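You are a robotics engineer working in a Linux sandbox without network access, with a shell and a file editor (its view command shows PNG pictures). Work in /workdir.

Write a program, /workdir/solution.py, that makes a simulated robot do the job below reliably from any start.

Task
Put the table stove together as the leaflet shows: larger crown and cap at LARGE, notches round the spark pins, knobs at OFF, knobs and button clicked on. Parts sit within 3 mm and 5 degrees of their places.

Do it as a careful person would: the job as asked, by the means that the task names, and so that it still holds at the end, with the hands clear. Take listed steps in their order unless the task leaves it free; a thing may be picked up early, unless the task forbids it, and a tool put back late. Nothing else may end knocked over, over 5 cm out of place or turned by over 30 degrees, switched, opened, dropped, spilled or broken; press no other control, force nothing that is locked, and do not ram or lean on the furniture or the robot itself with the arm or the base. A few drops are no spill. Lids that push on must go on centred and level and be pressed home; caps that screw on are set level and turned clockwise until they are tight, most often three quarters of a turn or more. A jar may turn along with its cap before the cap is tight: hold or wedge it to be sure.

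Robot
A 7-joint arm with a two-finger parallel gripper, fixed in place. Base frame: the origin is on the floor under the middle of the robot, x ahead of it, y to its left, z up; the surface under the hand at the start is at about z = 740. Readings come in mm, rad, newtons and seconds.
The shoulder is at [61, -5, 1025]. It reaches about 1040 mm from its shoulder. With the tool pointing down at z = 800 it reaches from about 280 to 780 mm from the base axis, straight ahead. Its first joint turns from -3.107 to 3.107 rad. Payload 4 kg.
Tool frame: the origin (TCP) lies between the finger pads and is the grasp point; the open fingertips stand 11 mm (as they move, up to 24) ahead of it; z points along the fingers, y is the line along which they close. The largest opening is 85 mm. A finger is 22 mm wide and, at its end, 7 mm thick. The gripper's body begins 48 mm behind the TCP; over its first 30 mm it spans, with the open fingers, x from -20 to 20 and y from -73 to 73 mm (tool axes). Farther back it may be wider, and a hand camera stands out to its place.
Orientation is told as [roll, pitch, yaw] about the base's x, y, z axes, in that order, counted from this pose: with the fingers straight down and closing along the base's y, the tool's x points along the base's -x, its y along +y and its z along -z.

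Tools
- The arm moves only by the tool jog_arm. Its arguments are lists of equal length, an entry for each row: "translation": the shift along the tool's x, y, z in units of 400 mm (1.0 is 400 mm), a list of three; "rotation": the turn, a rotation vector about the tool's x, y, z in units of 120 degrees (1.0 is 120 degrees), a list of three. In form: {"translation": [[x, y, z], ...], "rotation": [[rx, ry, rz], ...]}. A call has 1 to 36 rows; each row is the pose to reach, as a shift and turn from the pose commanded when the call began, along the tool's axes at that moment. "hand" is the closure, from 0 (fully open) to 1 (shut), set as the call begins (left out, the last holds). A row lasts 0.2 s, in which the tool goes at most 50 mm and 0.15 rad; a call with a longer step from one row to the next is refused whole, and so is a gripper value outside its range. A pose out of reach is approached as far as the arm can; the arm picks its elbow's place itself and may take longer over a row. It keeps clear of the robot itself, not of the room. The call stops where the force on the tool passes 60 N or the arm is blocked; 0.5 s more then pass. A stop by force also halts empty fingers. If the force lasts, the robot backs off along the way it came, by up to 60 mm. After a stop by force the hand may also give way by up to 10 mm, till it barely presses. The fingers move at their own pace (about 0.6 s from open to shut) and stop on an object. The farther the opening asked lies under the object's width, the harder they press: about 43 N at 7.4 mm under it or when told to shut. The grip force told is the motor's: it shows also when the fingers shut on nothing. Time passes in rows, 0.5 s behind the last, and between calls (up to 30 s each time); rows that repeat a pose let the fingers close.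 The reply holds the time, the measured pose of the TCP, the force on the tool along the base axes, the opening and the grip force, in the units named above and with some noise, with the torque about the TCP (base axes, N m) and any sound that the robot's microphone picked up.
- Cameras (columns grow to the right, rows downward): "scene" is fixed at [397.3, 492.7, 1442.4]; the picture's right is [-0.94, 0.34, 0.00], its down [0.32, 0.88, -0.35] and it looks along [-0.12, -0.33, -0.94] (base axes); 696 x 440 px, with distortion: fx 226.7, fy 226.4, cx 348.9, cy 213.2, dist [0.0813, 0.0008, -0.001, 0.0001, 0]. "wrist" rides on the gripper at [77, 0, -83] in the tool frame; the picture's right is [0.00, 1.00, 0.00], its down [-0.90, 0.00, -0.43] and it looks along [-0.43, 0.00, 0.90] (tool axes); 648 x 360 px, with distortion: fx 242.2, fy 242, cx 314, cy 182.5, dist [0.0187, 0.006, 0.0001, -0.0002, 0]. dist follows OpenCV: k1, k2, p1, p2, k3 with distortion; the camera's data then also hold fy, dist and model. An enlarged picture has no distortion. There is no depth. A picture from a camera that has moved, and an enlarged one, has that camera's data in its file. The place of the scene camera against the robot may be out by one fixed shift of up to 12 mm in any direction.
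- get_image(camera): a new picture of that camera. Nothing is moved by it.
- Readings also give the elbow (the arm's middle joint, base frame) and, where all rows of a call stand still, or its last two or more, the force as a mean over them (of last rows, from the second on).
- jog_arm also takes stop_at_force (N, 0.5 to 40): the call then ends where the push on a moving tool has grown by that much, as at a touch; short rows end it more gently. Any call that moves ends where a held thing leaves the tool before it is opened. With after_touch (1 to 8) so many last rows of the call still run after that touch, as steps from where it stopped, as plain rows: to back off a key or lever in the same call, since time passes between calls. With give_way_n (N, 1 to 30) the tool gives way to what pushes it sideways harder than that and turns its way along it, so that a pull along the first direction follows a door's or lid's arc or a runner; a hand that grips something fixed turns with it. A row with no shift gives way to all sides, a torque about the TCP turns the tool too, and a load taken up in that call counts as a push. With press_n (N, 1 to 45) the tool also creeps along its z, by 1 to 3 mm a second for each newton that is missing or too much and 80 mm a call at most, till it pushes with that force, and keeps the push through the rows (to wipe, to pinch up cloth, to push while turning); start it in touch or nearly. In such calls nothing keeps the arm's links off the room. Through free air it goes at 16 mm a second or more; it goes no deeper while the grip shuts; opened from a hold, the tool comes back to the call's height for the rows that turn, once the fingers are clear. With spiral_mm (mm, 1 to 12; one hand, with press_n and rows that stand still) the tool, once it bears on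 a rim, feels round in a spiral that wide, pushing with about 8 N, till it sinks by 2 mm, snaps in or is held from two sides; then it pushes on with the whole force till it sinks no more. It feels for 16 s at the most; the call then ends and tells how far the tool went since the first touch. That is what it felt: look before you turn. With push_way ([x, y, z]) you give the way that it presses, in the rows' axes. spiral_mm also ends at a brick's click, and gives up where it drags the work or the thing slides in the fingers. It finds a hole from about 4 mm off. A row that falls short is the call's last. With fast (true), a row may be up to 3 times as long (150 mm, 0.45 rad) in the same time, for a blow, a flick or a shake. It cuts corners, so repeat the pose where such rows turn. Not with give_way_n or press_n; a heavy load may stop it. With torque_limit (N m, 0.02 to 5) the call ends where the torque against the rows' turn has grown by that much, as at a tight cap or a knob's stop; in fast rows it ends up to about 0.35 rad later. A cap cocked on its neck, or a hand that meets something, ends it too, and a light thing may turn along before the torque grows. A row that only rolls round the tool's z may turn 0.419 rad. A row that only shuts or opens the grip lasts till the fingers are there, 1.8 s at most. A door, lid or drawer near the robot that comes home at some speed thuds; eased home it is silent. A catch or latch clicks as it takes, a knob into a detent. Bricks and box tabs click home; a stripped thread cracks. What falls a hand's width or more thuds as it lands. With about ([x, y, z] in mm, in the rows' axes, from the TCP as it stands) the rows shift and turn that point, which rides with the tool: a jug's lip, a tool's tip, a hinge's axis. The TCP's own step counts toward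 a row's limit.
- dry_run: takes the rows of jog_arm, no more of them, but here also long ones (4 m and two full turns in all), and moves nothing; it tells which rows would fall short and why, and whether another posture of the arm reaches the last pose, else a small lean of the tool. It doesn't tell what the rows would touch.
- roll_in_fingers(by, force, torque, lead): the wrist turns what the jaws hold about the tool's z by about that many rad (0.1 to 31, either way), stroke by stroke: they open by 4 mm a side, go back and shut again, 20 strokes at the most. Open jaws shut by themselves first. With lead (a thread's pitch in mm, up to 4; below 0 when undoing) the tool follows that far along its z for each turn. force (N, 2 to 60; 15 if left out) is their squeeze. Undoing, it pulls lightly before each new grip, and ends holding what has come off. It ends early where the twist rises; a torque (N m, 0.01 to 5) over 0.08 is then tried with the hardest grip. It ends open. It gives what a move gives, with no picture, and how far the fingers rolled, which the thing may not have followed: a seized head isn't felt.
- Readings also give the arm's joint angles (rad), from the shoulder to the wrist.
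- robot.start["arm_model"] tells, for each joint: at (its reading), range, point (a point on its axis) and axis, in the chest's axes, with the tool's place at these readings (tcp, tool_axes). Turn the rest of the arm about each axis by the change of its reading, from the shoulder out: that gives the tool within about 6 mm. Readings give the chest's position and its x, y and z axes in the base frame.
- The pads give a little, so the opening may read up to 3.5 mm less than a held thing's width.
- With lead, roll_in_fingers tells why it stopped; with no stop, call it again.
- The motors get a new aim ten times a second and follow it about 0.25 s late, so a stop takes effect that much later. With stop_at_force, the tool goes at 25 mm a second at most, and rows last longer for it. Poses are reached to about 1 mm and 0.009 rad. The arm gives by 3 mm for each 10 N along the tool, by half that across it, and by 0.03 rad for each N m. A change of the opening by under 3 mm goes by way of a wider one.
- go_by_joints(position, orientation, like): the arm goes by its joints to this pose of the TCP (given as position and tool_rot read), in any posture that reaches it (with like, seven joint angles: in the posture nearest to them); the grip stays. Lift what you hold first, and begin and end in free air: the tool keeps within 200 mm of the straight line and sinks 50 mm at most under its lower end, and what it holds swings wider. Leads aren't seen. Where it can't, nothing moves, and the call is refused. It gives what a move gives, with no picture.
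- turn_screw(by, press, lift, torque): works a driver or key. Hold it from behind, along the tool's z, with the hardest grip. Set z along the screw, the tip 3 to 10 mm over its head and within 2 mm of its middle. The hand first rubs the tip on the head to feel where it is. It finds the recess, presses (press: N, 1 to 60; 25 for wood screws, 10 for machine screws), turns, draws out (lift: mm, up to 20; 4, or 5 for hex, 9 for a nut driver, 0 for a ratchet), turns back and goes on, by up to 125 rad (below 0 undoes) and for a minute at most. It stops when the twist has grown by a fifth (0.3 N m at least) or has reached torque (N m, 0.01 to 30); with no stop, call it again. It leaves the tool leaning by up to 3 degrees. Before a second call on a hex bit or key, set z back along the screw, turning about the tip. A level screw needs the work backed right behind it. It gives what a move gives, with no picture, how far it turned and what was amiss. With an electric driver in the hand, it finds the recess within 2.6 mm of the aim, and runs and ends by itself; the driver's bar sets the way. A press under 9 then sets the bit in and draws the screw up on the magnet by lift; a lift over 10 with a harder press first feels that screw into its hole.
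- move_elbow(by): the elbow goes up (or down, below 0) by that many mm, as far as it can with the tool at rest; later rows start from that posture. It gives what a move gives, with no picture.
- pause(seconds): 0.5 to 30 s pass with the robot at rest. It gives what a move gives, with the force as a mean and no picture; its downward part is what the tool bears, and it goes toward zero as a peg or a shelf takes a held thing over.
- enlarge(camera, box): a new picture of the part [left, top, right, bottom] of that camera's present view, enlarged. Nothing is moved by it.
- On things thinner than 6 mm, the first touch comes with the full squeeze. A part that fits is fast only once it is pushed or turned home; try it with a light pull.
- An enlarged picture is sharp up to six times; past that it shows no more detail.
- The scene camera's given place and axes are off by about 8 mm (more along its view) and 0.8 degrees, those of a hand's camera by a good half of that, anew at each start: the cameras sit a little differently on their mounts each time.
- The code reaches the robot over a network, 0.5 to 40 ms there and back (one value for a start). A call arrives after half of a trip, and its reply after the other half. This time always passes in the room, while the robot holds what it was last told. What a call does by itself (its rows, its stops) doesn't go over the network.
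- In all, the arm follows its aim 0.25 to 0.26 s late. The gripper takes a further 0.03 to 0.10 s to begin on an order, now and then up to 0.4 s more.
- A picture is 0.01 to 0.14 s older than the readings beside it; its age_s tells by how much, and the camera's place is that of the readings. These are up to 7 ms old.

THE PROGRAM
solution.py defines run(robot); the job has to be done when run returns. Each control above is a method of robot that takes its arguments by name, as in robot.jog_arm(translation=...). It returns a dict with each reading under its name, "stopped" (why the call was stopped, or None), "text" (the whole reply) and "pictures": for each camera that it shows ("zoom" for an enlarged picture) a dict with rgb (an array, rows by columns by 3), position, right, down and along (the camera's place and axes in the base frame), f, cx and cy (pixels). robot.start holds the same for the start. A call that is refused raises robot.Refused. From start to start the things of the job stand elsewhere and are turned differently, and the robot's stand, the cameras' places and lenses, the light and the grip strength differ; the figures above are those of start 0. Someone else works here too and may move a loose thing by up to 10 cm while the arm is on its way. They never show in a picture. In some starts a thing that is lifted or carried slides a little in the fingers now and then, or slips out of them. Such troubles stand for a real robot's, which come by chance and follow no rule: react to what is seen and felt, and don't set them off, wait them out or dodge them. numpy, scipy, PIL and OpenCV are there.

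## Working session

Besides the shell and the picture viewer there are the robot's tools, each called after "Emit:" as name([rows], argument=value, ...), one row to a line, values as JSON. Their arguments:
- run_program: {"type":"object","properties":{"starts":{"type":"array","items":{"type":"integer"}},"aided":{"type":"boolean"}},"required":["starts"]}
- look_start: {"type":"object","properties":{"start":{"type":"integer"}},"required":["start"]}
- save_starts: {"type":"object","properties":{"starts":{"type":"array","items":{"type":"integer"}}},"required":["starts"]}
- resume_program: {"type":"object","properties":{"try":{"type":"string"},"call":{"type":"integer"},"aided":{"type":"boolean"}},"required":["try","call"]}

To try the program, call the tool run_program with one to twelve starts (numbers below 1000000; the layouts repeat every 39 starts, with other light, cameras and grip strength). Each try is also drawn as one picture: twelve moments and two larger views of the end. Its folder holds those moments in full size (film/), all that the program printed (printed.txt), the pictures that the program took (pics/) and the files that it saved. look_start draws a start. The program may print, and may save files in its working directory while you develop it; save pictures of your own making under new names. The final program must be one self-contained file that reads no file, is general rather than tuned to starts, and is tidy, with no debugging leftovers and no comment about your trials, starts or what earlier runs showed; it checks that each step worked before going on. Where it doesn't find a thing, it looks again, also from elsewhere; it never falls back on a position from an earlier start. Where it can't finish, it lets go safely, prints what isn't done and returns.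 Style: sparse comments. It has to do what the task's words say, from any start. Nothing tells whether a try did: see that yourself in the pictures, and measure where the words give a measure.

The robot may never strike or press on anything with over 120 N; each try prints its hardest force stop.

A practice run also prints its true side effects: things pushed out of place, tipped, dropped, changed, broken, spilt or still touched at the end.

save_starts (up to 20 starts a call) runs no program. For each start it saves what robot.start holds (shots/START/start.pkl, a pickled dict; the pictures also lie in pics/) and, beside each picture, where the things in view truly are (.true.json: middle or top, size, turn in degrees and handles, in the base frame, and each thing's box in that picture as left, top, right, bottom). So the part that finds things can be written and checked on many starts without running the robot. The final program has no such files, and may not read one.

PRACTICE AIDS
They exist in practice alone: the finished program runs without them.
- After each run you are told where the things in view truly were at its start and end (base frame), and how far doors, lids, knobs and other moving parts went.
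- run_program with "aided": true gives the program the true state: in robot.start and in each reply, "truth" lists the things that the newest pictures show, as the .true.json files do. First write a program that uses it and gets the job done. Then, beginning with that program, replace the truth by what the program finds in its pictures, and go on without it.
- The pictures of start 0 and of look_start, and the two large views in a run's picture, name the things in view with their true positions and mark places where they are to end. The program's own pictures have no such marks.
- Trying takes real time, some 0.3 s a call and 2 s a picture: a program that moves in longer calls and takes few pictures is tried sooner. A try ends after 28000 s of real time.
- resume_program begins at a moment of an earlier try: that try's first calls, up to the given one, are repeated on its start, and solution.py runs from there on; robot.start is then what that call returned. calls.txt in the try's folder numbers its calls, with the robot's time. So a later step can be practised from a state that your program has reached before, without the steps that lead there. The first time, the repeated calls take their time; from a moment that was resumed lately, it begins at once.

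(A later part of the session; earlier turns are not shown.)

```bash
cd /workdir; cat src/a_arm.py src/b_view.py
```

```text
"""Puts the table stove together: drip pans, crowns, caps, pan supports, bezels, knobs, button.

Lengths are in mm and angles in rad. A pose is a 4 x 4 matrix in the base frame. A part's frame
lies in the middle of its underside; the stove's lies on its top plate, with y toward the back.
"""
import itertools
import math

import cv2
import numpy as np
from scipy.optimize import least_squares
from scipy.spatial.transform import Rotation


class Trouble(Exception):
    """A step did not go as planned, and may be tried again."""


class Stuck(Exception):
    """The job cannot go on."""


# ---------------------------------------------------------------- geometry

def wrap(angle, period=2 * math.pi):
    return (angle + period / 2) % period - period / 2


def length(vector):
    return float(np.linalg.norm(vector))


def shift(x=0.0, y=0.0, z=0.0):
    pose = np.eye(4)
    pose[:3, 3] = x, y, z
    return pose


def turn(x=0.0, y=0.0, z=0.0):
    pose = np.eye(4)
    pose[:3, :3] = cv2.Rodrigues(np.array([x, y, z], float))[0]
    return pose


def step(six):
    return shift(*six[:3]) @ turn(*six[3:6])


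def difference(a, b):
    """Shift and rotation vector that lead from pose a to pose b, in a's axes."""
    d = np.linalg.inv(a) @ b
    return np.r_[d[:3, 3], Rotation.from_matrix(d[:3, :3]).as_rotvec()]


def size(change):
    """How far a shift and turn moves the rim of a part."""
    return length(change * [1, 1, 1, 40, 40, 40])


def carry(pose, points):
    return np.asarray(points, float) @ pose[:3, :3].T + pose[:3, 3]


def local(pose, points):
    return (np.asarray(points, float) - pose[:3, 3]) @ pose[:3, :3]


def heading(pose):
    return math.atan2(pose[1, 0], pose[0, 0])


def lean(pose):
    return math.acos(np.clip(pose[2, 2], -1, 1))


def raised(pose, height):
    return shift(z=height) @ pose


def circle(radius, z, count=48):
    angles = np.arange(count) * 2 * math.pi / count
    return np.c_[radius * np.cos(angles), radius * np.sin(angles), np.full(count, float(z))]


def box(xs, ys, zs):
    return np.array(list(itertools.product(xs, ys, zs)), float)


class Block:
    """An upright obstacle with rounded corners, hollow if it has a wall."""

    def __init__(self, pose, half, top, rounding=None, wall=None):
        self.pose, self.half, self.top, self.wall = pose, np.broadcast_to(half, 2), top, wall
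        self.rounding = min(self.half) if rounding is None else rounding

    def gap(self, points):
        """How far the points are from it. Heights are known better, and so count more."""
        points = local(self.pose, points)
        x, y = (np.abs(points[..., k]) - self.half[k] + self.rounding for k in (0, 1))
        side = np.hypot(np.maximum(x, 0), np.maximum(y, 0)) + np.minimum(np.maximum(x, y), 0) - self.rounding
        if self.wall:
            side = np.maximum(side, -side - self.wall)
        return np.maximum(side, 2.5 * (points[..., 2] - self.top))


# ---------------------------------------------------------------- arm

SHOULDER = np.array([60.0, 0.0, 1024.8])
UPPER_ARM, FOREARM, HAND = 420.8, 314.3, 309.6
NEAREST, FARTHEST = 253.0, 724.0
DOWN = turn(x=math.pi)
CAMERA = np.array([77.0, 0.0, -83.0])
FULL_OPENING = 85.0


def fingertip(opening):
    """How far the fingertips stand ahead of the TCP."""
    return math.sqrt(57.15 ** 2 - (opening / 2 - 4.9) ** 2) - 32.04


def hand_points(width, opening):
    """Points on the hand's surface in the tool frame, open around a thing of that width."""
    y, z = opening / 2, fingertip(width)
    side = np.r_[box(np.linspace(-11, 11, 5), (y, y + 3.5, y + 7), (z,)),
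                 box((-11, 11), (y, y + 7), z - np.array([5, 10, 17, 25, 38])),
                 box((-8, -4, 0, 4, 8), (y + 14,), (z - 5,)), box((-8, 8), (y + 10,), (z - 3,)),
                 box((-8, 8), (y + 14,), (z - 20, z - 38)),
                 box((-20, 0, 20), (y, y + 16, y + 32), (z - 42,)), box((-20, 20), (0, 37, 73), (-60,)),
                 box((60, 100), (0, 20), (-65, -115)), box((-65,), (0, 20), (-85, -130)), box((80,), (25,), (-160,))]
    return np.concatenate([side, side * [1, -1, 1]] + [circle(48, z, 8) for z in (-75, -150, -230, -310)])


def wrist_of(tool):
    return tool[:3, 3] - HAND * tool[:3, 2] - SHOULDER


def azimuth(point):
    return math.atan2(point[1] - SHOULDER[1], point[0] - SHOULDER[0])


def posture(tool):
    """Joint angles with the elbow up."""
    wrist = wrist_of(tool)
    span = length(wrist)
    swing = math.atan2(wrist[1], wrist[0])
    bend = math.acos(np.clip((span ** 2 - UPPER_ARM ** 2 - FOREARM ** 2) / (2 * UPPER_ARM * FOREARM), -1, 1))
    lift = math.acos(wrist[2] / span) - math.atan2(FOREARM * math.sin(bend), UPPER_ARM + FOREARM * math.cos(bend))
    m = turn(y=-lift - bend) @ turn(z=-swing) @ tool @ turn(z=math.pi)
    return np.array([swing, lift, 0.0, bend, -math.atan2(m[1, 2], m[0, 2]),
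                     math.acos(np.clip(m[2, 2], -1, 1)), -math.atan2(m[2, 1], -m[2, 0])])


def reach_at(height):
    """How near and how far out the wrist may be at that height over the shoulder.

    The upper arm keeps leaning forward: past the upright, the shoulder would wind itself up.
    """
    elbow = UPPER_ARM * np.array([math.sin(0.13), math.cos(0.13)])
    near = max(math.sqrt(max(NEAREST ** 2 - height ** 2, 0)),
               elbow[0] + math.sqrt(max(FOREARM ** 2 - (elbow[1] - height) ** 2, 0)))
    return near, math.sqrt(max(FARTHEST ** 2 - height ** 2, 0))


def wrist_bend(tool):
    """How far the hand is bent down from the forearm. Near 0 the wrist may flip over."""
    q = posture(tool)
    return q[5] * math.cos(q[4])


def reachable(tool, bend=0.17):
    wrist = wrist_of(tool)
    near, far = reach_at(wrist[2])
    if not near <= length(wrist[:2]) <= far:
        return False
    q = posture(tool)
    return wrist_bend(tool) > bend and abs(q[4]) < 1.3 and q[5] < 1.97 and abs(q[6]) < 2.65


def within_reach(tool):
    """The pose, moved toward or away from the robot as far as the reach and the wrist demand."""
    wrist = wrist_of(tool)
    near, far = reach_at(wrist[2])
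    radius = length(wrist[:2])
    for allowed in np.clip(np.clip(radius, near - 5, far + 5) + np.arange(0, 100, 3), 0, far + 5):
        moved = shift(*wrist[:2] * (allowed / radius - 1)) @ tool
        if wrist_bend(moved) > 0.15:
            break
    return moved


def spin_and_tilt(tool):
    """The tool's turn about the vertical, counted from outward, and its tilt in its own axes."""
    axis = np.cross([0, 0, -1], tool[:3, 2])
    tilt = axis / max(length(axis), 1e-9) * math.acos(np.clip(-tool[2, 2], -1, 1))
    plumb = turn(*-tilt) @ tool
    return wrap(heading(plumb) - azimuth(tool[:3, 3])), tilt @ plumb[:3, :3]


class Arm:
    """Moves the tool to poses in the base frame.

    Rows count from the commanded pose, which no reading tells and which the arm meets only to
    about a millimetre, so it is tracked here with a Kalman filter.
    """
    GIVE = np.array([0.15, 0.15, 0.3])      # mm for each newton along the tool's axes
    SCATTER = np.diag([0.6 ** 2] * 3 + [0.002 ** 2] * 3)

    def __init__(self, robot):
        self.robot = robot
        self.sounds = []
        self.read(robot.start)
        self.forget()

    def read(self, reply):
        self.pose = shift(*reply['position'])
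        self.pose[:3, :3] = Rotation.from_euler('xyz', reply['tool_rot']).as_matrix() @ np.diag([-1, 1, -1])
        self.joints, self.elbow = np.array(reply['joint angles']), np.array(reply['elbow'])
        self.opening = reply['opening']
        self.force = np.array(reply['contact_force'])
        self.stopped = reply.get('stopped')
        self.short = 'out of reach' in reply['text']
        self.sounds += str(reply.get('heard', '')).replace(',', ' ').split()

    def twisted(self):
        """Whether the arm has left the posture for which the moves are planned."""
        across = np.cross([0, 0, 1], wrist_of(self.pose))
        return (self.short or self.joints[1] < -0.1 or self.joints[5] < 0
                or abs((self.elbow - SHOULDER) @ across) > 200 * length(across))

    def forget(self):
        self.aim, self.doubt = self.pose.copy(), self.SCATTER.copy()

    def track(self, aim):
        way = aim[:3, 3] - self.aim[:3, 3]
        moved = np.abs(difference(self.aim, aim)).max() > 1e-6
        self.aim = aim
        if not moved or length(self.force) > 8:
            return
        spread = np.eye(6)
        spread[:3, 3:] = np.cross(way, np.eye(3))
        self.doubt = spread @ self.doubt @ spread.T + self.SCATTER * (0.01 + length(way) / 1000)
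        gain = self.doubt @ np.linalg.inv(self.doubt + self.SCATTER)
        error = difference(aim, self.pose).reshape(2, 3) @ aim[:3, :3].T
        change = gain @ error.ravel()
        self.aim = aim @ step((change.reshape(2, 3) @ aim[:3, :3]).ravel())
        self.doubt = self.doubt - gain @ self.doubt

    def follow(self, poses, **options):
        """Runs through the poses; returns whether the last one was reached."""
        while poses:
            rows = np.array([difference(self.aim, pose) for pose in poses[:36]])
            rows /= [400] * 3 + [math.radians(120)] * 3
            count = max(1, np.cumprod(np.abs(rows).max(1) < 0.99).sum())
            self.read(self.robot.jog_arm(translation=rows[:count, :3].tolist(),
                                         rotation=rows[:count, 3:].tolist(), **options))
            if self.stopped or self.short or 'press_n' in options:
                self.forget()
                return False
            self.track(poses[count - 1])
            poses = poses[count:]
        return True

    def line(self, goal, pace=35.0, rest=0, **options):
        way = difference(self.aim, goal)
        count = max(1, math.ceil(length(way[:3]) / pace), math.ceil(length(way[3:]) / 0.12))
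        poses = [self.aim @ step(way * k / count) for k in range(1, count + 1)]
        return self.follow(poses + poses[-1:] * rest, **options)

    def route(self, goals):
        """Poses on a way through the goals that never turns the wrist through its stop."""
        poses, start = [], self.aim
        spin, tilt = spin_and_tilt(start)
        spin = self.joints[6] + wrap(spin - self.joints[6])
        for goal in goals:
            goal_spin, goal_tilt = spin_and_tilt(goal)
            for t in np.linspace(0, 1, 100):
                point = start[:3, 3] * (1 - t) + goal[:3, 3] * t
                facing = azimuth(point) + spin * (1 - t) + goal_spin * t
                poses.append(within_reach(shift(*point) @ turn(z=facing) @ DOWN
                                          @ turn(*tilt * (1 - t) + goal_tilt * t)))
            start, spin, tilt = goal, goal_spin, goal_tilt
        rows = [self.aim]
        for pose, following in zip(poses, poses[1:]):
            way = difference(rows[-1], following)
            if length(way[:3]) > 36 or length(way[3:]) > 0.12:
                rows.append(pose)
        return rows[1:] + poses[-1:]

    def sweep(self, goals):
        """Goes through free air by way of the goals."""
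        rows = self.route(goals)
        if not self.follow(rows + rows[-1:]):
            raise Trouble(f'the arm was stopped on its way: {self.stopped or "out of reach"}')

    def press(self, force, rows=8, **options):
        self.follow([self.aim] * rows, press_n=force, push_way=(-self.aim[2, :3]).tolist(), **options)

    def ease_off(self):
        """Takes back most of a push: as far as the arm has given way to it, so that nothing is lifted."""
        if self.force[2] > 6:
            self.line(self.aim @ shift(*0.85 * self.GIVE * (self.force @ self.aim[:3, :3])), rest=1)
            self.forget()

    def settle(self, goal):
        """Goes to the goal by the joints, into the posture with the elbow up."""
        angles = Rotation.from_matrix(goal[:3, :3] @ np.diag([-1, 1, -1])).as_euler('xyz')
        self.read(self.robot.go_by_joints(position=goal[:3, 3].tolist(), orientation=angles.tolist(),
                                          like=posture(goal).tolist()))
        self.forget()

    def grip(self, opening):
        self.follow([self.aim] * 4, hand=float(np.clip(1 - opening / FULL_OPENING, 0, 1)))


# ---------------------------------------------------------------- pictures

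# Weights of red, green and blue, and an offset, that make a thing of this colour stand out dark.
GREY, BLACK, RED = (0, 1, 0, 0), (1.4, 0, -0.4, 0), (-1, 1, 0, 140)


def finger_solids(opening):
    """Convex pieces of the two fingers in the tool frame."""
    y, z = opening / 2, fingertip(opening)
    pieces = [np.r_[box((-11, 11), (y, y + 7), (z, z - 38)), box((-8, 8), (y + 14,), (z - 5, z - 38))],
              np.r_[box((-11, 11), (y, y + 14), (z - 36,)), box((-20, 20), (y - 2, y + 32), (z - 42, z - 60))],
              np.r_[box((-20, 20), (y - 2, y + 32), (z - 58,)), box((-20, 20), (0, 73), (-60, -85))]]
    return [piece * [1, side, 1] for piece in pieces for side in (1, -1)]


class View:
    """A picture of the wrist camera, with the camera's pose corrected by its mounting error."""

    def __init__(self, picture, mount, tool, opening):
        self.rgb = np.ascontiguousarray(picture['rgb'])
        self.images = {}
        self.grey = self.image(GREY)
        u, _, v = np.linalg.svd(np.array([picture['right'], picture['down'], picture['along']], float).T)
        self.given = shift(*picture['position'])
        self.given[:3, :3] = u @ v
        self.focal = np.array([picture['f'], picture.get('fy', picture['f'])])
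        self.centre = np.array([picture['cx'], picture['cy']]) - 0.5
        self.distortion = picture.get('dist')
        self.size = np.array(self.grey.shape[::-1])
        self.tool, self.opening = tool, opening
        self.remount(mount)

    def image(self, colour):
        if colour not in self.images:
            mixed = np.maximum(self.rgb @ np.float32(colour[:3]) + colour[3], 0)
            self.images[colour] = cv2.GaussianBlur(mixed, (0, 0), 0.7)
        return self.images[colour]

    def remount(self, mount):
        self.camera = self.given @ step(mount)
        self.eye = self.camera[:3, 3]
        self.clear = np.zeros(self.grey.shape, np.uint8)
        self.clear[2:-2, 2:-2] = 1
        for piece in finger_solids(self.opening):
            self.hide(carry(self.tool, piece + 0.7 * np.sign(piece - piece.mean(0))))

    def hide(self, solid):
        hull = cv2.convexHull(np.clip(self.project(solid), -2e4, 2e4).astype(np.int32))
        cv2.fillConvexPoly(self.clear, hull, 0)

    def project(self, points, camera=None):
        d = local(self.camera if camera is None else camera, points)
        xy = d[..., :2] / np.maximum(d[..., 2:], 1.0)
        if self.distortion is not None:
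            k1, k2, p1, p2 = self.distortion[:4]
            x, y = xy[..., 0], xy[..., 1]
            r2 = np.minimum(x * x + y * y, 4.0)
            grow = 1 + k1 * r2 + k2 * r2 * r2 + 2 * p1 * y + 2 * p2 * x
            xy = np.stack([x * grow + p2 * r2, y * grow + p1 * r2], -1)
        return xy * self.focal + self.centre

    def scale(self, point):
        """Pixels for a millimetre at the point."""
        return self.focal[0] / max(local(self.camera, point)[2], 1.0)

    def covers(self, point, other, radius):
        """Whether the other point lies, in the picture, within that radius of the point."""
        return length(self.project(point) - self.project(other)) < radius * self.scale(point)

    def pick(self, image, pixels):
        flat = np.clip(pixels, -9, 9e3).astype(np.float32).reshape(-1, pixels.shape[-2], 2)
        return cv2.remap(image, flat, None, cv2.INTER_LINEAR).reshape(pixels.shape[:-1] + image.shape[2:])

    def sees(self, pixels):
        return self.pick(self.clear, pixels) > 0

    def brightness(self, points):
        pixels = self.project(points)
        values = self.pick(self.grey, pixels)[self.sees(pixels)]
        return np.median(values) + 10 if len(values) else math.nan


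class Plan:
    """A view redrawn as seen from straight above, true to scale at one height."""

    def __init__(self, view, middle, half, grain=1.5, colour=GREY):
        self.view, self.grain = view, grain
        ticks = np.arange(-half, half + grain / 2, grain)
        x, y = np.meshgrid(ticks, ticks)
        self.points = np.stack([x, y, 0 * x], -1) + middle
        pixels = view.project(self.points)
        blur = 0.4 * grain * view.scale(np.asarray(middle))
        self.grey = view.pick(cv2.GaussianBlur(view.image(colour), (0, 0), blur), pixels)
        self.clear = cv2.erode(view.sees(pixels).astype(np.uint8), np.ones((3, 3)))

    def gradient(self):
        """The direction of the brightness gradient as a complex number, fading where it is weak."""
        soft = cv2.GaussianBlur(np.log(self.grey + 25), (0, 0), 1.0)
        field = (np.gradient(soft, axis=1) + 1j * np.gradient(soft, axis=0)) * self.clear
        return field / np.sqrt(np.abs(field) ** 2 + 0.04 ** 2)

    def match(self, field, points, directions):
        """For each place, how well the field agrees with the directions at the points around it."""
        cells = np.round(points[:, :2] / self.grain).astype(int)
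        half = np.abs(cells).max()
        kernel = np.zeros((2 * half + 1, 2 * half + 1), complex)
        np.add.at(kernel, (cells[:, 1] + half, cells[:, 0] + half), directions / len(points))
        return sum(cv2.filter2D(part(field).astype(np.float32), -1, part(kernel).astype(np.float32),
                                borderType=cv2.BORDER_CONSTANT) for part in (np.real, np.imag) if part(kernel).any())

    def poses(self, scores, angles, least, count):
        """The best few places and turns, from a map of scores for each of the angles."""
        score, best = np.max(scores, 0), np.argmax(scores, 0)
        size = 2 * int(12 / self.grain) + 1
        tops = np.argwhere((score >= cv2.dilate(score, np.ones((size, size)))) & (score > least))
        return [shift(*self.points[cell]) @ turn(z=angles[best[cell]])
                for cell in sorted(map(tuple, tops), key=lambda cell: -score[cell])[:count]]


class Shape:
    """What a thing looks like: convex solids that stand out dark, lines on it and a bore through it.

    A line is points, directions across it and a sign: 1 where it gets lighter along these
    directions, 0 where that depends on the light. A bore is a radius and a height.
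    """

    def __init__(self, solids=(), lines=(), colour=GREY, bore=None):
        self.solids, self.lines, self.colour, self.bore = list(solids), list(lines), colour, bore
        self.corners = np.concatenate(self.solids + [line[0] for line in self.lines])

    def lines_from(self, eye):
        if not self.bore:
            return self.lines
        points, across, sign = ring_line(self.bore[0], 0, -1, 96)
        points[:, 2] = self.bore[1] * (((eye - points) * across).sum(1) > 0)
        return self.lines + [(points, across, sign)]

    def edges(self, view, pose):
        """Points on the edges in sight, their pixels, the directions across them and their signs."""
        found = []
        hulls = []
        for solid in self.solids:
            pixels = view.project(carry(pose, solid))
            order = cv2.convexHull(pixels.astype(np.float32), returnPoints=False)[:, 0]
            corners, flat = solid[order], pixels[order]
            sides = np.roll(flat, -1, 0) - flat
            spans = np.maximum(np.linalg.norm(sides, axis=1), 1e-6)
            outward = sides[:, ::-1] * [1, -1] / spans[:, None]
            hulls.append((outward, (outward * flat).sum(1)))
            count = int(np.clip(spans.sum() / 3, 24, 400 / (1 + len(self.solids) // 3)))
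            along = np.interp((np.arange(count) + 0.5) / count * spans.sum(),
                              np.r_[0, spans.cumsum()], np.arange(len(spans) + 1))
            i, t = along.astype(int), (along % 1)[:, None]
            found.append([corners[i] * (1 - t) + np.roll(corners, -1, 0)[i] * t, outward[i], np.ones(count)])
        for k, entry in enumerate(found if len(found) > 1 else ()):
            pixels = view.project(carry(pose, entry[0]))
            bare = np.all([(pixels @ outward.T - offset).max(1) > 1.5
                           for j, (outward, offset) in enumerate(hulls) if j != k], 0)
            found[k] = [column[bare] for column in entry]
        for points, across, sign in self.lines_from(local(pose, view.eye)):
            tangent = np.cross([0, 0, 1], across)
            pixels = view.project(carry(pose, np.stack([points, points + 0.1 * tangent, points + 0.1 * across])))
            normal = (pixels[1] - pixels[0])[:, ::-1] * [1, -1]
            normal *= np.sign((normal * (pixels[2] - pixels[0])).sum(1))[:, None]
            normal /= np.maximum(np.linalg.norm(normal, axis=1), 1e-9)[:, None]
            found.append([points, normal, np.full(len(points), sign)])
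        points, across, signs = (np.concatenate(column) for column in zip(*found))
        pixels = view.project(carry(pose, points))
        seen = view.sees(pixels + 2 * across) & view.sees(pixels - 2 * across)
        return points[seen], pixels[seen], across[seen], signs[seen], seen.mean()


def ring_line(radius, z, sign, count=48, gap=0.0):
    points = circle(radius, z, count)
    points = points[np.abs(np.arctan2(points[:, 1], points[:, 0])) >= gap]
    return points, points * [1, 1, 0] / radius, sign


def straight_line(start, end, across, count):
    t = (np.arange(count)[:, None] + 0.5) / count
    return np.array(start) * (1 - t) + np.array(end) * t, np.tile(np.array(across, float), (count, 1)), 1


def edge_offsets(view, colour, pixels, across, signs, span):
    """How far the picture's edges lie from the pixels, and how distinct they are (0 to 1)."""
    stride = max(0.5, span / 10)
    offsets = np.arange(-round(span / stride) - 2, round(span / stride) + 3) * stride
    profile = view.pick(view.image(colour), pixels[:, None] + offsets[:, None] * across[:, None])
    slopes = (profile[:, 2:] - profile[:, :-2]) / (2 * stride)
    slopes = np.where(signs[:, None] == 0, np.abs(slopes), slopes * signs[:, None])
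    middle = slopes[:, 1:-1]
    crests = np.where((middle >= slopes[:, :-2]) & (middle >= slopes[:, 2:]), middle, 0)
    crests *= np.clip(110 / (profile[:, 2:-2] + 18), 1, 4)      # in the dark, a small step counts for more
    i = (crests * (1 - 0.5 * (offsets[2:-2] / offsets[-2]) ** 2)).argmax(1)
    k = np.arange(len(i))
    before, best, after = slopes[k, i], slopes[k, i + 1], slopes[k, i + 2]
    fine = np.clip(0.5 * (before - after) / np.minimum(before - 2 * best + after, -1e-6), -0.5, 0.5)
    return offsets[i + 2] + fine * stride, np.clip((crests[k, i] - 1.5) / 4, 0, 1)


class Fit:
    """The pose at which a shape's edges lie on those in the views.

    slack tells how far the pose may be from the guess, as shifts and turns in the axes, a frame on
    the shape. Dark outlines look a little larger or smaller than they are, by swell pixels. Each
    view but the last may be out by some tenths of a millimetre.
    """

    def __init__(self, shape, guess, views, slack, search=4.0, swell=None, axes=np.eye(4)):
        def placed(state):
            return guess @ axes @ step(state) @ np.linalg.inv(axes)

        spreads = np.r_[slack, 0.4 * (swell is None), [0.3, 0.3] * (len(views) - 1), 0, 0]
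        weights = np.maximum(spreads, 1e-5) ** -2
        prior = np.zeros(len(spreads))
        prior[6] = swell or 0.0
        state, nudges = prior.copy(), np.diag([0.01] * 3 + [1e-4] * 3)
        self.scores, self.sight = [0.0], 0.0
        for reach in (1.0, 1.0, 0.6, 0.35, 0.2, 0.0, 0.0):
            pose, rows, sights = placed(state), [], []
            for k, view in enumerate(views):
                points, pixels, across, signs, sight = shape.edges(view, pose)
                if len(points) < 8:
                    continue
                scale, drift = view.scale(pose[:3, 3]), slice(7 + 2 * k, 9 + 2 * k)
                span = max(reach * search * scale, 1.5, 0.5 * scale)
                offsets, distinct = edge_offsets(view, shape.colour, pixels + scale * state[drift], across, signs, span)
                moved = view.project(np.stack([carry(placed(state[:6] + nudge), points) for nudge in nudges]))
                jacobian = np.zeros((len(points), len(state)))
                jacobian[:, :6] = ((moved - pixels) * across).sum(2).T / nudges.diagonal()
                jacobian[:, 6], jacobian[:, drift] = signs, scale * across
                rows.append((jacobian, offsets - state[6] * signs, distinct, span))
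                sights.append(sight)
            if not rows:
                break
            change = np.zeros(len(state))
            for narrow in (1.2, 0.8, 0.55, 0.55):
                normal, pull, self.scores = np.diag(weights), weights * (prior - state), []
                for jacobian, offsets, distinct, span in rows:
                    miss = offsets - jacobian @ change
                    trust = distinct * np.clip(1 - (miss / (narrow * span)) ** 2, 0, 1) ** 2
                    trust *= min(1.0, 60 / len(trust)) / (0.25 * span) ** 2
                    normal += jacobian.T @ (jacobian * trust[:, None])
                    pull += jacobian.T @ (offsets * trust)
                    self.scores.append(np.mean(distinct * (np.abs(miss) < 0.45 * span)))
                change = np.linalg.solve(normal, pull)
            state += change
            self.sight = max(sights)
        self.pose, self.swell, self.change = placed(state), state[6], state[:6]
        self.score = float(np.mean(self.scores))


def plainest(fits, margin=0.08):
    """The first of the fits that is about as good as the best."""
    best = max(fit.score for fit in fits)
    return next(fit for fit in fits if fit.score >= best - margin)


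class Eye:
    """The wrist camera."""
    RAY = 0.17      # the line of sight that is used, off the tool's z: clear of the fingers

    def __init__(self, arm):
        self.arm = arm
        self.mount = np.zeros(6)
        picture = arm.robot.get_image(camera='wrist')['pictures']['wrist']
        self.wide = View(picture, self.mount, arm.pose, arm.opening)
        self.in_tool = np.linalg.inv(arm.pose) @ self.wide.given

    def picture(self, points=None, margin=10.0):
        """A new picture, enlarged around the points if there are any."""
        if points is None:
            picture = self.arm.robot.get_image(camera='wrist')['pictures']['wrist']
        else:
            camera = self.arm.pose @ self.in_tool @ step(self.mount)
            pixels = self.wide.project(points, camera)
            border = margin * self.wide.focal[0] / length(points.mean(0) - camera[:3, 3])
            size = np.clip(np.ptp(pixels, axis=0) + 2 * border, self.wide.size / 6, self.wide.size)
            corner = np.clip((pixels.min(0) + pixels.max(0) - size) / 2, 0, self.wide.size - size)
            frame = [int(value) for value in np.r_[corner, corner + size]]
            picture = self.arm.robot.enlarge(camera='wrist', box=frame)['pictures']['zoom']
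        given = View(picture, self.mount, self.arm.pose, self.arm.opening).given
        return View(picture, self.mount, given @ np.linalg.inv(self.in_tool), self.arm.opening)

    def viewpoints(self, target, distance, facing=None, slant=0.0):
        """Tool poses in reach that show the target, as nearly at this slant as can be."""
        facing = azimuth(target) if facing is None else facing
        for extra in sorted(np.arange(-0.8, 0.81, 0.08), key=abs):
            tool = turn(z=facing) @ DOWN @ turn(y=self.RAY + slant + extra)
            ray = np.array([-math.sin(self.RAY), 0, math.cos(self.RAY)])
            tool[:3, 3] = target - carry(tool, CAMERA + distance * ray)
            if reachable(tool, bend=0.42):
                yield tool
```

```bash
cd /workdir; cat src/c_stove.py src/d_parts.py
```

```text
# ---------------------------------------------------------------- the stove

STOVE_HEIGHT = 54.6
FOOT_RINGS = box((-191, -29, 29, 191), (-61, 101), (0,))
RING = Shape([np.r_[circle(9.5, 0), circle(9.5, 4)]])
BURNER_X, BURNER_Y, CONTROL_Y = 110.0, 20.0, -107.0


def ring_places(view, middle):
    """Where the view shows something like the black rings for the supports' feet."""
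    plan = Plan(view, middle + [0, 0, 2], 520)
    outer, inner = circle(10, 0), circle(5.5, 0)
    outward = np.exp(1j * np.arctan2(outer[:, 1], outer[:, 0]))
    field = plan.gradient()
    score = np.minimum(plan.match(field, outer, outward), plan.match(field, inner, -outward))
    return np.array([pose[:3, 3] - [0, 0, 2] for pose in plan.poses([score], [0], 0.45, 24)]).reshape(-1, 3)


def stove_from_rings(places):
    """The stove's pose that explains most places, at least five, and these places by their rings."""
    best, most = (None, []), 4.0
    for a, b in itertools.permutations(places, 2):
        for i, j in itertools.combinations(FOOT_RINGS, 2):
            scale = length(b - a) / length(j - i)
            if length(j - i) < 100 or abs(scale - 1) > 0.08:
                continue
            facing = math.atan2(*(b - a)[1::-1]) - math.atan2(*(j - i)[1::-1])
            pose = shift(*(a + b) / 2) @ turn(z=facing) @ shift(*-scale * (i + j) / 2)
            misses = np.linalg.norm(carry(pose, scale * FOOT_RINGS)[:, None] - places, axis=2)
            count = np.sum((misses.min(1) < 8) * (1 - misses.min(1) / 100))
            if count > most and pose[:2, 1] @ (pose[:2, 3] - SHOULDER[:2]) > 0:
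                pairs = [(ring, places[row.argmin()]) for ring, row in zip(FOOT_RINGS, misses) if row.min() < 8]
                best, most = (pose, pairs), count
    return best


def ring_sightings(view, pairs):
    """For each ring that shows near its place: the view, its middle on the stove and its pixel."""
    fits = [(ring, Fit(RING, shift(*place), [view], [4, 4, 0, 0, 0, 0], 3.5)) for ring, place in pairs]
    return [(view, ring + [0, 0, 2], view.project(carry(fit.pose, [0, 0, 2])))
            for ring, fit in fits if fit.score > 0.85 and fit.sight > 0.95]


def calibrate(views, stove):
    """The camera's mounting error and the stove's pose from the rings in the views, or None."""
    def placed(x):
        return stove @ shift(*x[6:9]) @ turn(z=x[9])

    def misses(x):
        mount, pose = step(x), placed(x)
        return np.concatenate([view.project(carry(pose, point), view.given @ mount) - pixel
                               for view, point, pixel in sightings])

    x = np.zeros(10)
    matches = [stove_from_rings(ring_places(view, stove[:3, 3]))[1] for view in views]
    for _ in range(2):
        sightings = [entry for view, pairs in zip(views, matches) for entry in ring_sightings(view, pairs)]
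        if len(sightings) < 18:
            return None
        x = least_squares(misses, x, loss='soft_l1', f_scale=0.3, x_scale=[1] * 3 + [0.003] * 3 + [1] * 3 + [0.003]).x
        for view in views:
            view.remount(x[:6])
        matches = [list(zip(FOOT_RINGS, carry(placed(x), FOOT_RINGS)))] * len(views)
    return (x[:6], placed(x)) if np.median(np.abs(misses(x))) < 0.3 else None


def large_side(views, stove):
    """The side of the stove, -1 or 1, on which the burner has the wider bore."""
    def fit(side, radius):
        burner = stove @ shift(side * BURNER_X, BURNER_Y)
        return Fit(Shape(lines=[ring_line(radius, 16, 0)]), burner, views, [0.3, 0.3, 0, 0, 0, 0], 1.0).score
    return max((-1, 1), key=lambda side: fit(side, 15.5) + fit(-side, 11.5))


# ---------------------------------------------------------------- the parts

def lathe(*profile, count=72):
    return np.concatenate([circle(radius, z, count) for radius, z in profile])


def quarters(points):
    return [carry(turn(z=k * math.pi / 2), points) for k in range(4)]


def polar(radii, degrees, z):
    return np.array([[r * math.cos(a), r * math.sin(a), z] for r in radii for a in np.radians(degrees)])


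def joined(lines):
    return tuple(np.concatenate([line[k] for line in lines]) for k in (0, 1)) + (lines[0][2],)


def turned_line(line, angle):
    return carry(turn(z=angle), line[0]), carry(turn(z=angle), line[1]), line[2]


class Part:
    """A part at a pose: one that was seen there, or the seat where one belongs."""

    def __init__(self, kind, pose, score=0.0, views=()):
        self.kind, self.pose, self.score, self.views = kind, pose, score, list(views)

    @property
    def place(self):
        return self.pose[:3, 3]

    @property
    def middle(self):
        return carry(self.pose, [0, 0, self.kind.height / 2])

    def apart(self, pose):
        return length((self.pose - pose)[:2, 3])

    def corners(self):
        return carry(self.pose, self.kind.shape.corners)


class Hold:
    """A way to grip a part: the tool in the part's frame, with the fingertips' middle at a point.

    Where the fingers cannot follow the part into its seat, they let go of it that short of it.
    """

    def __init__(self, width, point, facing=0.0, tilt=0.0, roll=0.0, cost=0.0, short=0.0):
        self.width, self.cost, self.short = width, cost + 12 * abs(tilt), short
        self.axes = shift(*point) @ turn(z=facing)
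        self.tool = self.axes @ DOWN @ turn(y=tilt) @ turn(x=roll) @ shift(z=-fingertip(width))


def holds_across(width, low, facings, tilts, lowest=1.5, cost=0.0):
    """Holds through a part's axis, with the tips that low and their corners no lower than lowest."""
    return [Hold(width, (0, 0, max(low, lowest + 11 * abs(math.sin(tilt)))), facing, tilt, cost=cost)
            for facing in facings for tilt in tilts]


ALL_ROUND = np.radians(np.arange(0, 360, 10))
TILTS = (0.0, 0.15, -0.15, 0.3, -0.3, 0.45, -0.45, 0.6, -0.6, 0.75)


class Kind:
    """A kind of part. Its outlines find it from afar, its shape measures it from near."""
    period = 0.0            # the turn after which it looks the same; 0 if round
    contrast = 1.6          # how much lighter than its dark points its light points are at least
    plain = 0.45            # the least score of a fit in its seat
    grain = 1.5
    clicks = False
    covered = False         # whether another part goes on top of it
    perch = 0.0             # how high over the tray it is kept
    sway = 0.01             # how far it may roll between the fingers
    swing = 0.08            # how far it may swing between them, where its looks can tell

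    def faces(self):
        """What shows best of it in its seat."""
        return [self.shape]

    def turns(self):
        return np.arange(0, 6.28, self.period) if self.period else ALL_ROUND

    def blocks(self, pose):
        return [Block(pose, self.radius, self.height)]

    def tone(self, view, pose):
        return view.brightness(carry(pose, self.light)) / view.brightness(carry(pose, self.dark))

    def turned_as_seen(self, view, pose):
        return pose

    def guesses(self, view, middle, half, count):
        """Poses near the middle, at its height, where the view shows something like an outline."""
        level = self.outlines[0][0][0, 2]
        plan = Plan(view, middle + [0, 0, level], half, self.grain, self.shape.colour)
        field = plan.gradient()

        def match(points, across, sign):
            directions = across[:, 0] + 1j * across[:, 1]
            if sign:
                return plan.match(field, points, directions * sign)
            return plan.match(field ** 2 / (np.abs(field) + 1e-6), points, directions ** 2)

        angles = np.arange(0, self.period, 0.06) if 0 < self.period < math.pi else [0.0]
        return [raised(pose, -level) for outline in self.outlines
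                for pose in plan.poses([match(*turned_line(outline, angle)) for angle in angles], angles, 0.25, count)]

    def hints(self, view, middle, half):
        """The places at the middle's height in a wide view that are worth a closer look."""
        fits = [self.recognise([view], guess) for guess in self.guesses(view, middle + [0, 0, self.perch], half, 5)]
        return [Part(self, fit.pose, fit.score) for fit in fits if fit.score > 0.55 and fit.sight > 0.7]

    def stray_hints(self, view, middle, half):
        """The same for a part that may lean, or lie on the stove or on other parts."""
        fits = [Fit(self.rough, guess, [view], [4, 4, 6, 0.15, 0.15, 0.06])
                for level in (0, 15, 30, 52, 64, 76) for guess in self.guesses(view, middle + [0, 0, level], half, 3)]
        return [Part(self, fit.pose, fit.score) for fit in fits if fit.score > 0.35 and fit.sight > 0.6]

    def refine(self, views, guess):
        """The fit of the shape close to the guess, with its score 0 if it looks wrong."""
        fit = Fit(self.shape, self.turned_as_seen(views[0], guess), views, [1, 1, 2, 0.05, 0.05, 0.05], 1.5)
        if fit.sight < 0.5 or not self.tone(views[0], fit.pose) >= self.contrast:
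            fit.score = 0.0
        return fit

    def recognise(self, views, guess):
        fit = Fit(self.rough, guess, views, [4, 4, 1.5, 0.03, 0.03, 0.06])
        return self.refine(views, fit.pose) if fit.score > 0.3 else fit

    def recognise_stray(self, views, guess):
        """Tries the guess as it is, and leaning every way, and higher and lower in the line of sight."""
        ray = views[0].eye - guess[:3, 3]
        starts = [shift(*guess[:3, 3] + ray * higher / ray[2]) @ turn(z=heading(guess)) @ turn(*axis)
                  for axis in [(0, 0, 0), *circle(0.3, 0, 6)] for higher in (0, -14, 14)]
        for slack, search in (([5, 5, 8, 0.2, 0.2, 0.1], 6), ([3, 3, 4, 0.1, 0.1, 0.05], 3)):
            starts = [Fit(self.rough, start, views, slack, search).pose for start in starts]
        return plainest([self.refine(views, start) for start in [guess, *starts]], 0.03)


class Pan(Kind):
    name, radius, height, sway, plain, covered = 'drip pan', 57.0, 14.0, 0.1, 0.35, True
    shape = rough = Shape([lathe((54.6, 0.4), (56.8, 13.5))], colour=BLACK, bore=(28.7, 3.0))
    outlines = [ring_line(56.9, 13, 1, 96)]
    dark, light = lathe((37, 2), (46, 2), count=12), lathe((8, 0), (18, 0), count=8)
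    holds = [Hold(5, (0, 52.9 * side, 6 + 6 * abs(tilt)), 0, tilt, -0.19 * side)
             for side in (1, -1) for tilt in TILTS[:7]]

    def blocks(self, pose):
        return [Block(pose, 57, 13.7, wall=6), Block(pose, 54, 3)]


class Crown(Kind):
    period, height, contrast, covered = 2 * math.pi, 20.0, 1.15, True
    SLOTS = np.arange(30, 331, 15)

    def __init__(self, size, radius):
        self.name, self.radius = f'{size} crown', radius
        sides = [straight_line((radius - 3.3, 0.75 * s, 20), (radius - 0.5, 0.75 * s, 20), (0, s, 0), 3) for s in (1, -1)]
        slots = sides + [straight_line((radius - 4, -0.3, 20), (radius - 4, 0.3, 20), (-1, 0, 0), 1)]
        recess = ring_line(17, 20, 1, 24)
        self.outlines = [joined([ring_line(radius, 20, sign, 64), (recess[0], -recess[1])]) for sign in (-1, 0)]
        self.rough = Shape(lines=[ring_line(radius, 20, 0, 64), ring_line(16, 20, 0, 32)])
        self.shape = Shape(lines=[joined([turned_line(line, a) for a in np.radians(self.SLOTS) for line in slots]),
                                  ring_line(radius, 20, 0, 72, gap=0.3), ring_line(16.5, 20, 0, 36)])
        self.dark, self.light = polar([radius - 2], self.SLOTS, 20), polar([radius - 2], self.SLOTS + 7.5, 20)
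        facings = [facing for facing in ALL_ROUND if abs(math.cos(facing)) > 0.6]
        self.holds = (holds_across(2 * radius - 1.5, 9.5, facings, TILTS, 3)
                      + holds_across(2 * radius - 1.5, 13.5, facings, TILTS[:3], 12, cost=6))

    def hints(self, view, middle, half):
        fits = [Fit(self.rough, guess, [view], [4, 4, 1.5, 0.03, 0.03, 0], 4) for guess in self.guesses(view, middle, half, 3)]
        return [Part(self, fit.pose, 0.8 * fit.score) for fit in fits if fit.score > 0.6 and fit.sight > 0.7]

    def turned_as_seen(self, view, pose):
        pixels = view.project(carry(pose, polar(self.radius - np.arange(1.2, 3.3), np.arange(360), 20)))
        ring = np.log(view.pick(view.grey, pixels).reshape(-1, 360).mean(0) + 10)
        slot = np.minimum(np.roll(ring, 6), np.roll(ring, -6)) - ring
        slot = np.clip(slot, 0, np.percentile(slot, 85))
        votes = sum(np.roll(slot, -angle) for angle in self.SLOTS)
        return pose @ turn(z=math.radians(np.argmax(votes + np.roll(votes, 1) + np.roll(votes, -1))))


class Cap(Kind):
    height, plain = 11.2, 0.25
    SPIGOT = Shape(lines=[ring_line(14, 0, 0)])

    def __init__(self, size, radius):
        self.name, self.radius = f'{size} cap', radius
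        self.shape = self.rough = Shape([lathe((radius, 4.5), (radius, 10.2), (radius - 1, 11.2))], colour=BLACK)
        self.outlines = [ring_line(radius, 9, sign, 64) for sign in (1, 0)]
        self.dark, self.light = lathe((8, 11), (20, 11), count=12), circle(radius + 9, 8, 24)
        self.holds = holds_across(2 * radius - 0.6, 4.5, [0], TILTS[:7], 2.5)

    def faces(self):
        return [Shape(lines=[ring_line(self.radius - 1, self.height, 0, 72)]), self.shape]

    def turned_as_seen(self, view, pose):
        """Upside down, its outline is the same, but the spigot shows."""
        flipped = pose @ shift(z=15.7) @ turn(x=math.pi)
        spigot = Fit(self.SPIGOT, flipped, [view], [0.5, 0.5, 0, 0, 0, 0], 2)
        return flipped if pose[2, 2] > 0 and spigot.score > 0.4 else pose

    def tone(self, view, pose):
        """Over a black drip pan, it is compared with the plate around that."""
        plate = view.brightness(carry(pose, circle(70, -15, 24)))
        return np.fmax(super().tone(view, pose), plate / view.brightness(carry(pose, self.dark)))


class Support(Kind):
    name, radius, height, period, grain, sway = 'pan support', 120.0, 46.1, math.pi / 2, 2.5, 0.03
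    shape = rough = Shape(quarters(box((77.3, 84.7), (-84, 84), (14.6, 23.1)))
                          + quarters(box((37.5, 84.5), (-2.7, 2.7), (38.8, 46.1)))
                          + quarters(box((77.3, 84.5), (-2.7, 2.7), (23.1, 38.8)))
                          + quarters(lathe((4.7, 0), (4.7, 15), count=12) + [81, 81, 0]), colour=BLACK)
    outlines = [joined([turned_line(straight_line((81 + 5 * s, -75, 19), (81 + 5 * s, 75, 19), (s, 0, 0), 30), a)
                        for s in (1, -1) for a in np.arange(4) * math.pi / 2])]
    dark = np.concatenate(quarters(box((81,), (-60, -30, 30, 60), (19,))))
    light = np.concatenate(quarters(box((64, 98), (-45, 45), (19,))))
    holds = [Hold(48, (0, 61 * side, 31.5), 0, tilt, cost=20 * abs(tilt), short=5 + 9 * abs(tilt))
             for side in (1, -1) for tilt in TILTS[:9]]

    def blocks(self, pose):
        return [Block(pose, 85.5, 23.1, 4, 8.5)] + [Block(pose @ turn(z=angle) @ shift(61), (23.5, 3), 46.1)
                                                    for angle in self.turns()]


class Bezel(Kind):
    name, radius, height, contrast, perch, covered = 'knob bezel', 20.3, 4.8, 0.0, 7.0, True
    outlines = [joined([ring_line(20.25, 4.8, 0, 72), ring_line(7.3, 4.8, 0, 32)])]
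    shape = rough = Shape(lines=[ring_line(20.25, 4.8, 0, 96), ring_line(7.55, 4.8, 0, 36)])
    dark = light = circle(14, 4.8, 8)
    holds = ([Hold(40.5, (0, 0, -0.4), 0, tilt, short=1 + 11 * abs(tilt)) for tilt in TILTS[:3]]
             + holds_across(40.5, 0.4, [0], TILTS[:3], 0.4, cost=10))


class Knob(Kind):
    name, radius, height, period, clicks = 'knob', 16.5, 25.0, 2 * math.pi, True
    rough = Shape([lathe((16.5, 0), (16.5, 13.4), (15.5, 14.4))], colour=BLACK)
    FIN = np.r_[box((-15.1, 15.1), (-3, 3), (14, 23.2)), box((-14, 14), (-4.2, 4.2), (14, 23.5)),
                box((-13.7, 13.7), (-3, 3), (25,))]
    POINTER = joined([straight_line((3.6, 1.35 * s, 25.2), (14, 1.35 * s, 25.2), (0, -s, 0), 20) for s in (1, -1)]
                     + [straight_line((x, -1, 25.2), (x, 1, 25.2), (s, 0, 0), 4) for x, s in ((2.95, 1), (14.6, -1))])
    shape = Shape(rough.solids + [FIN], [POINTER], BLACK)
    outlines = [ring_line(16.5, 12, 1, 48)]
    dark, light = polar([10], range(60, 301, 30), 14), polar(range(5, 14, 2), [0], 25)
    holds = (holds_across(8.5, 15.5, [0, math.pi], TILTS[:5], 15.3)
             + holds_across(32.2, 5, ALL_ROUND, TILTS, 3, cost=15))

    def faces(self):
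        return [Shape(lines=[self.POINTER])]

    def guesses(self, view, middle, half, count):
        """Also the poses that put the pointer on a white stroke with black beside and behind it."""
        plan = Plan(view, middle + [0, 0, self.height], half, self.grain)
        tones, angles = np.log(plan.grey + 15), np.arange(24) * math.pi / 12
        strokes = [box(range(5, 14, 2), (y,), (0,)) for y in (0, 4, -4)] + [box(range(-12, 0, 2), (-2, 2), (0,))]
        scores = []
        for angle in angles:
            white, *black = (plan.match(tones, carry(turn(z=angle), points), np.ones(len(points))) for points in strokes)
            scores.append((white - np.max(black, 0)) * plan.clear)
        marks = [raised(pose, -self.height) for pose in plan.poses(scores, angles, 0.35, count)]
        return super().guesses(view, middle, half, count) + marks

    def turned_as_seen(self, view, pose):
        def tones(degrees):
            points = polar(range(5, 14, 2), np.arange(0, 360, 2) + degrees, 25)
            return view.pick(view.grey, view.project(carry(pose, points))).reshape(-1, 180)
        mark = np.median(tones(0) - np.maximum(tones(25), tones(-25)), 0)
        return pose @ turn(z=math.radians(2 * np.argmax(sum(np.roll(mark, k) for k in range(-3, 4)))))


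class Button(Kind):
    name, radius, height, contrast, clicks, swing = 'spark button', 9.0, 13.6, 1.9, True, 0.0
    shape = rough = Shape([lathe((9, 0), (9, 12.3), (7.7, 13.6))], colour=RED)
    outlines = [ring_line(9, 10, 1, 32)]
    holds = holds_across(18, 3, [0], TILTS) + [Hold(18, (x, 0, 3 + 9 * abs(tilt)), 0, tilt, cost=5)
                                               for x in (-5, 5) for tilt in TILTS[:7]]

    def tone(self, view, pose):
        colours = view.pick(view.rgb, view.project(carry(pose, lathe((4, 13.6), (8.2, 12), count=12)))) + 10.0
        return np.percentile(colours[:, 0] / colours[:, 1:].max(1), 70)


PAN, SUPPORT, BEZEL, KNOB, BUTTON = Pan(), Support(), Bezel(), Knob(), Button()
CROWNS = {'large': Crown('large', 29.0), 'small': Crown('small', 25.0)}
CAPS = {'large': Cap('large', 30.0), 'small': Cap('small', 26.0)}
KINDS = [PAN, *CROWNS.values(), *CAPS.values(), SUPPORT, BEZEL, KNOB, BUTTON]
```

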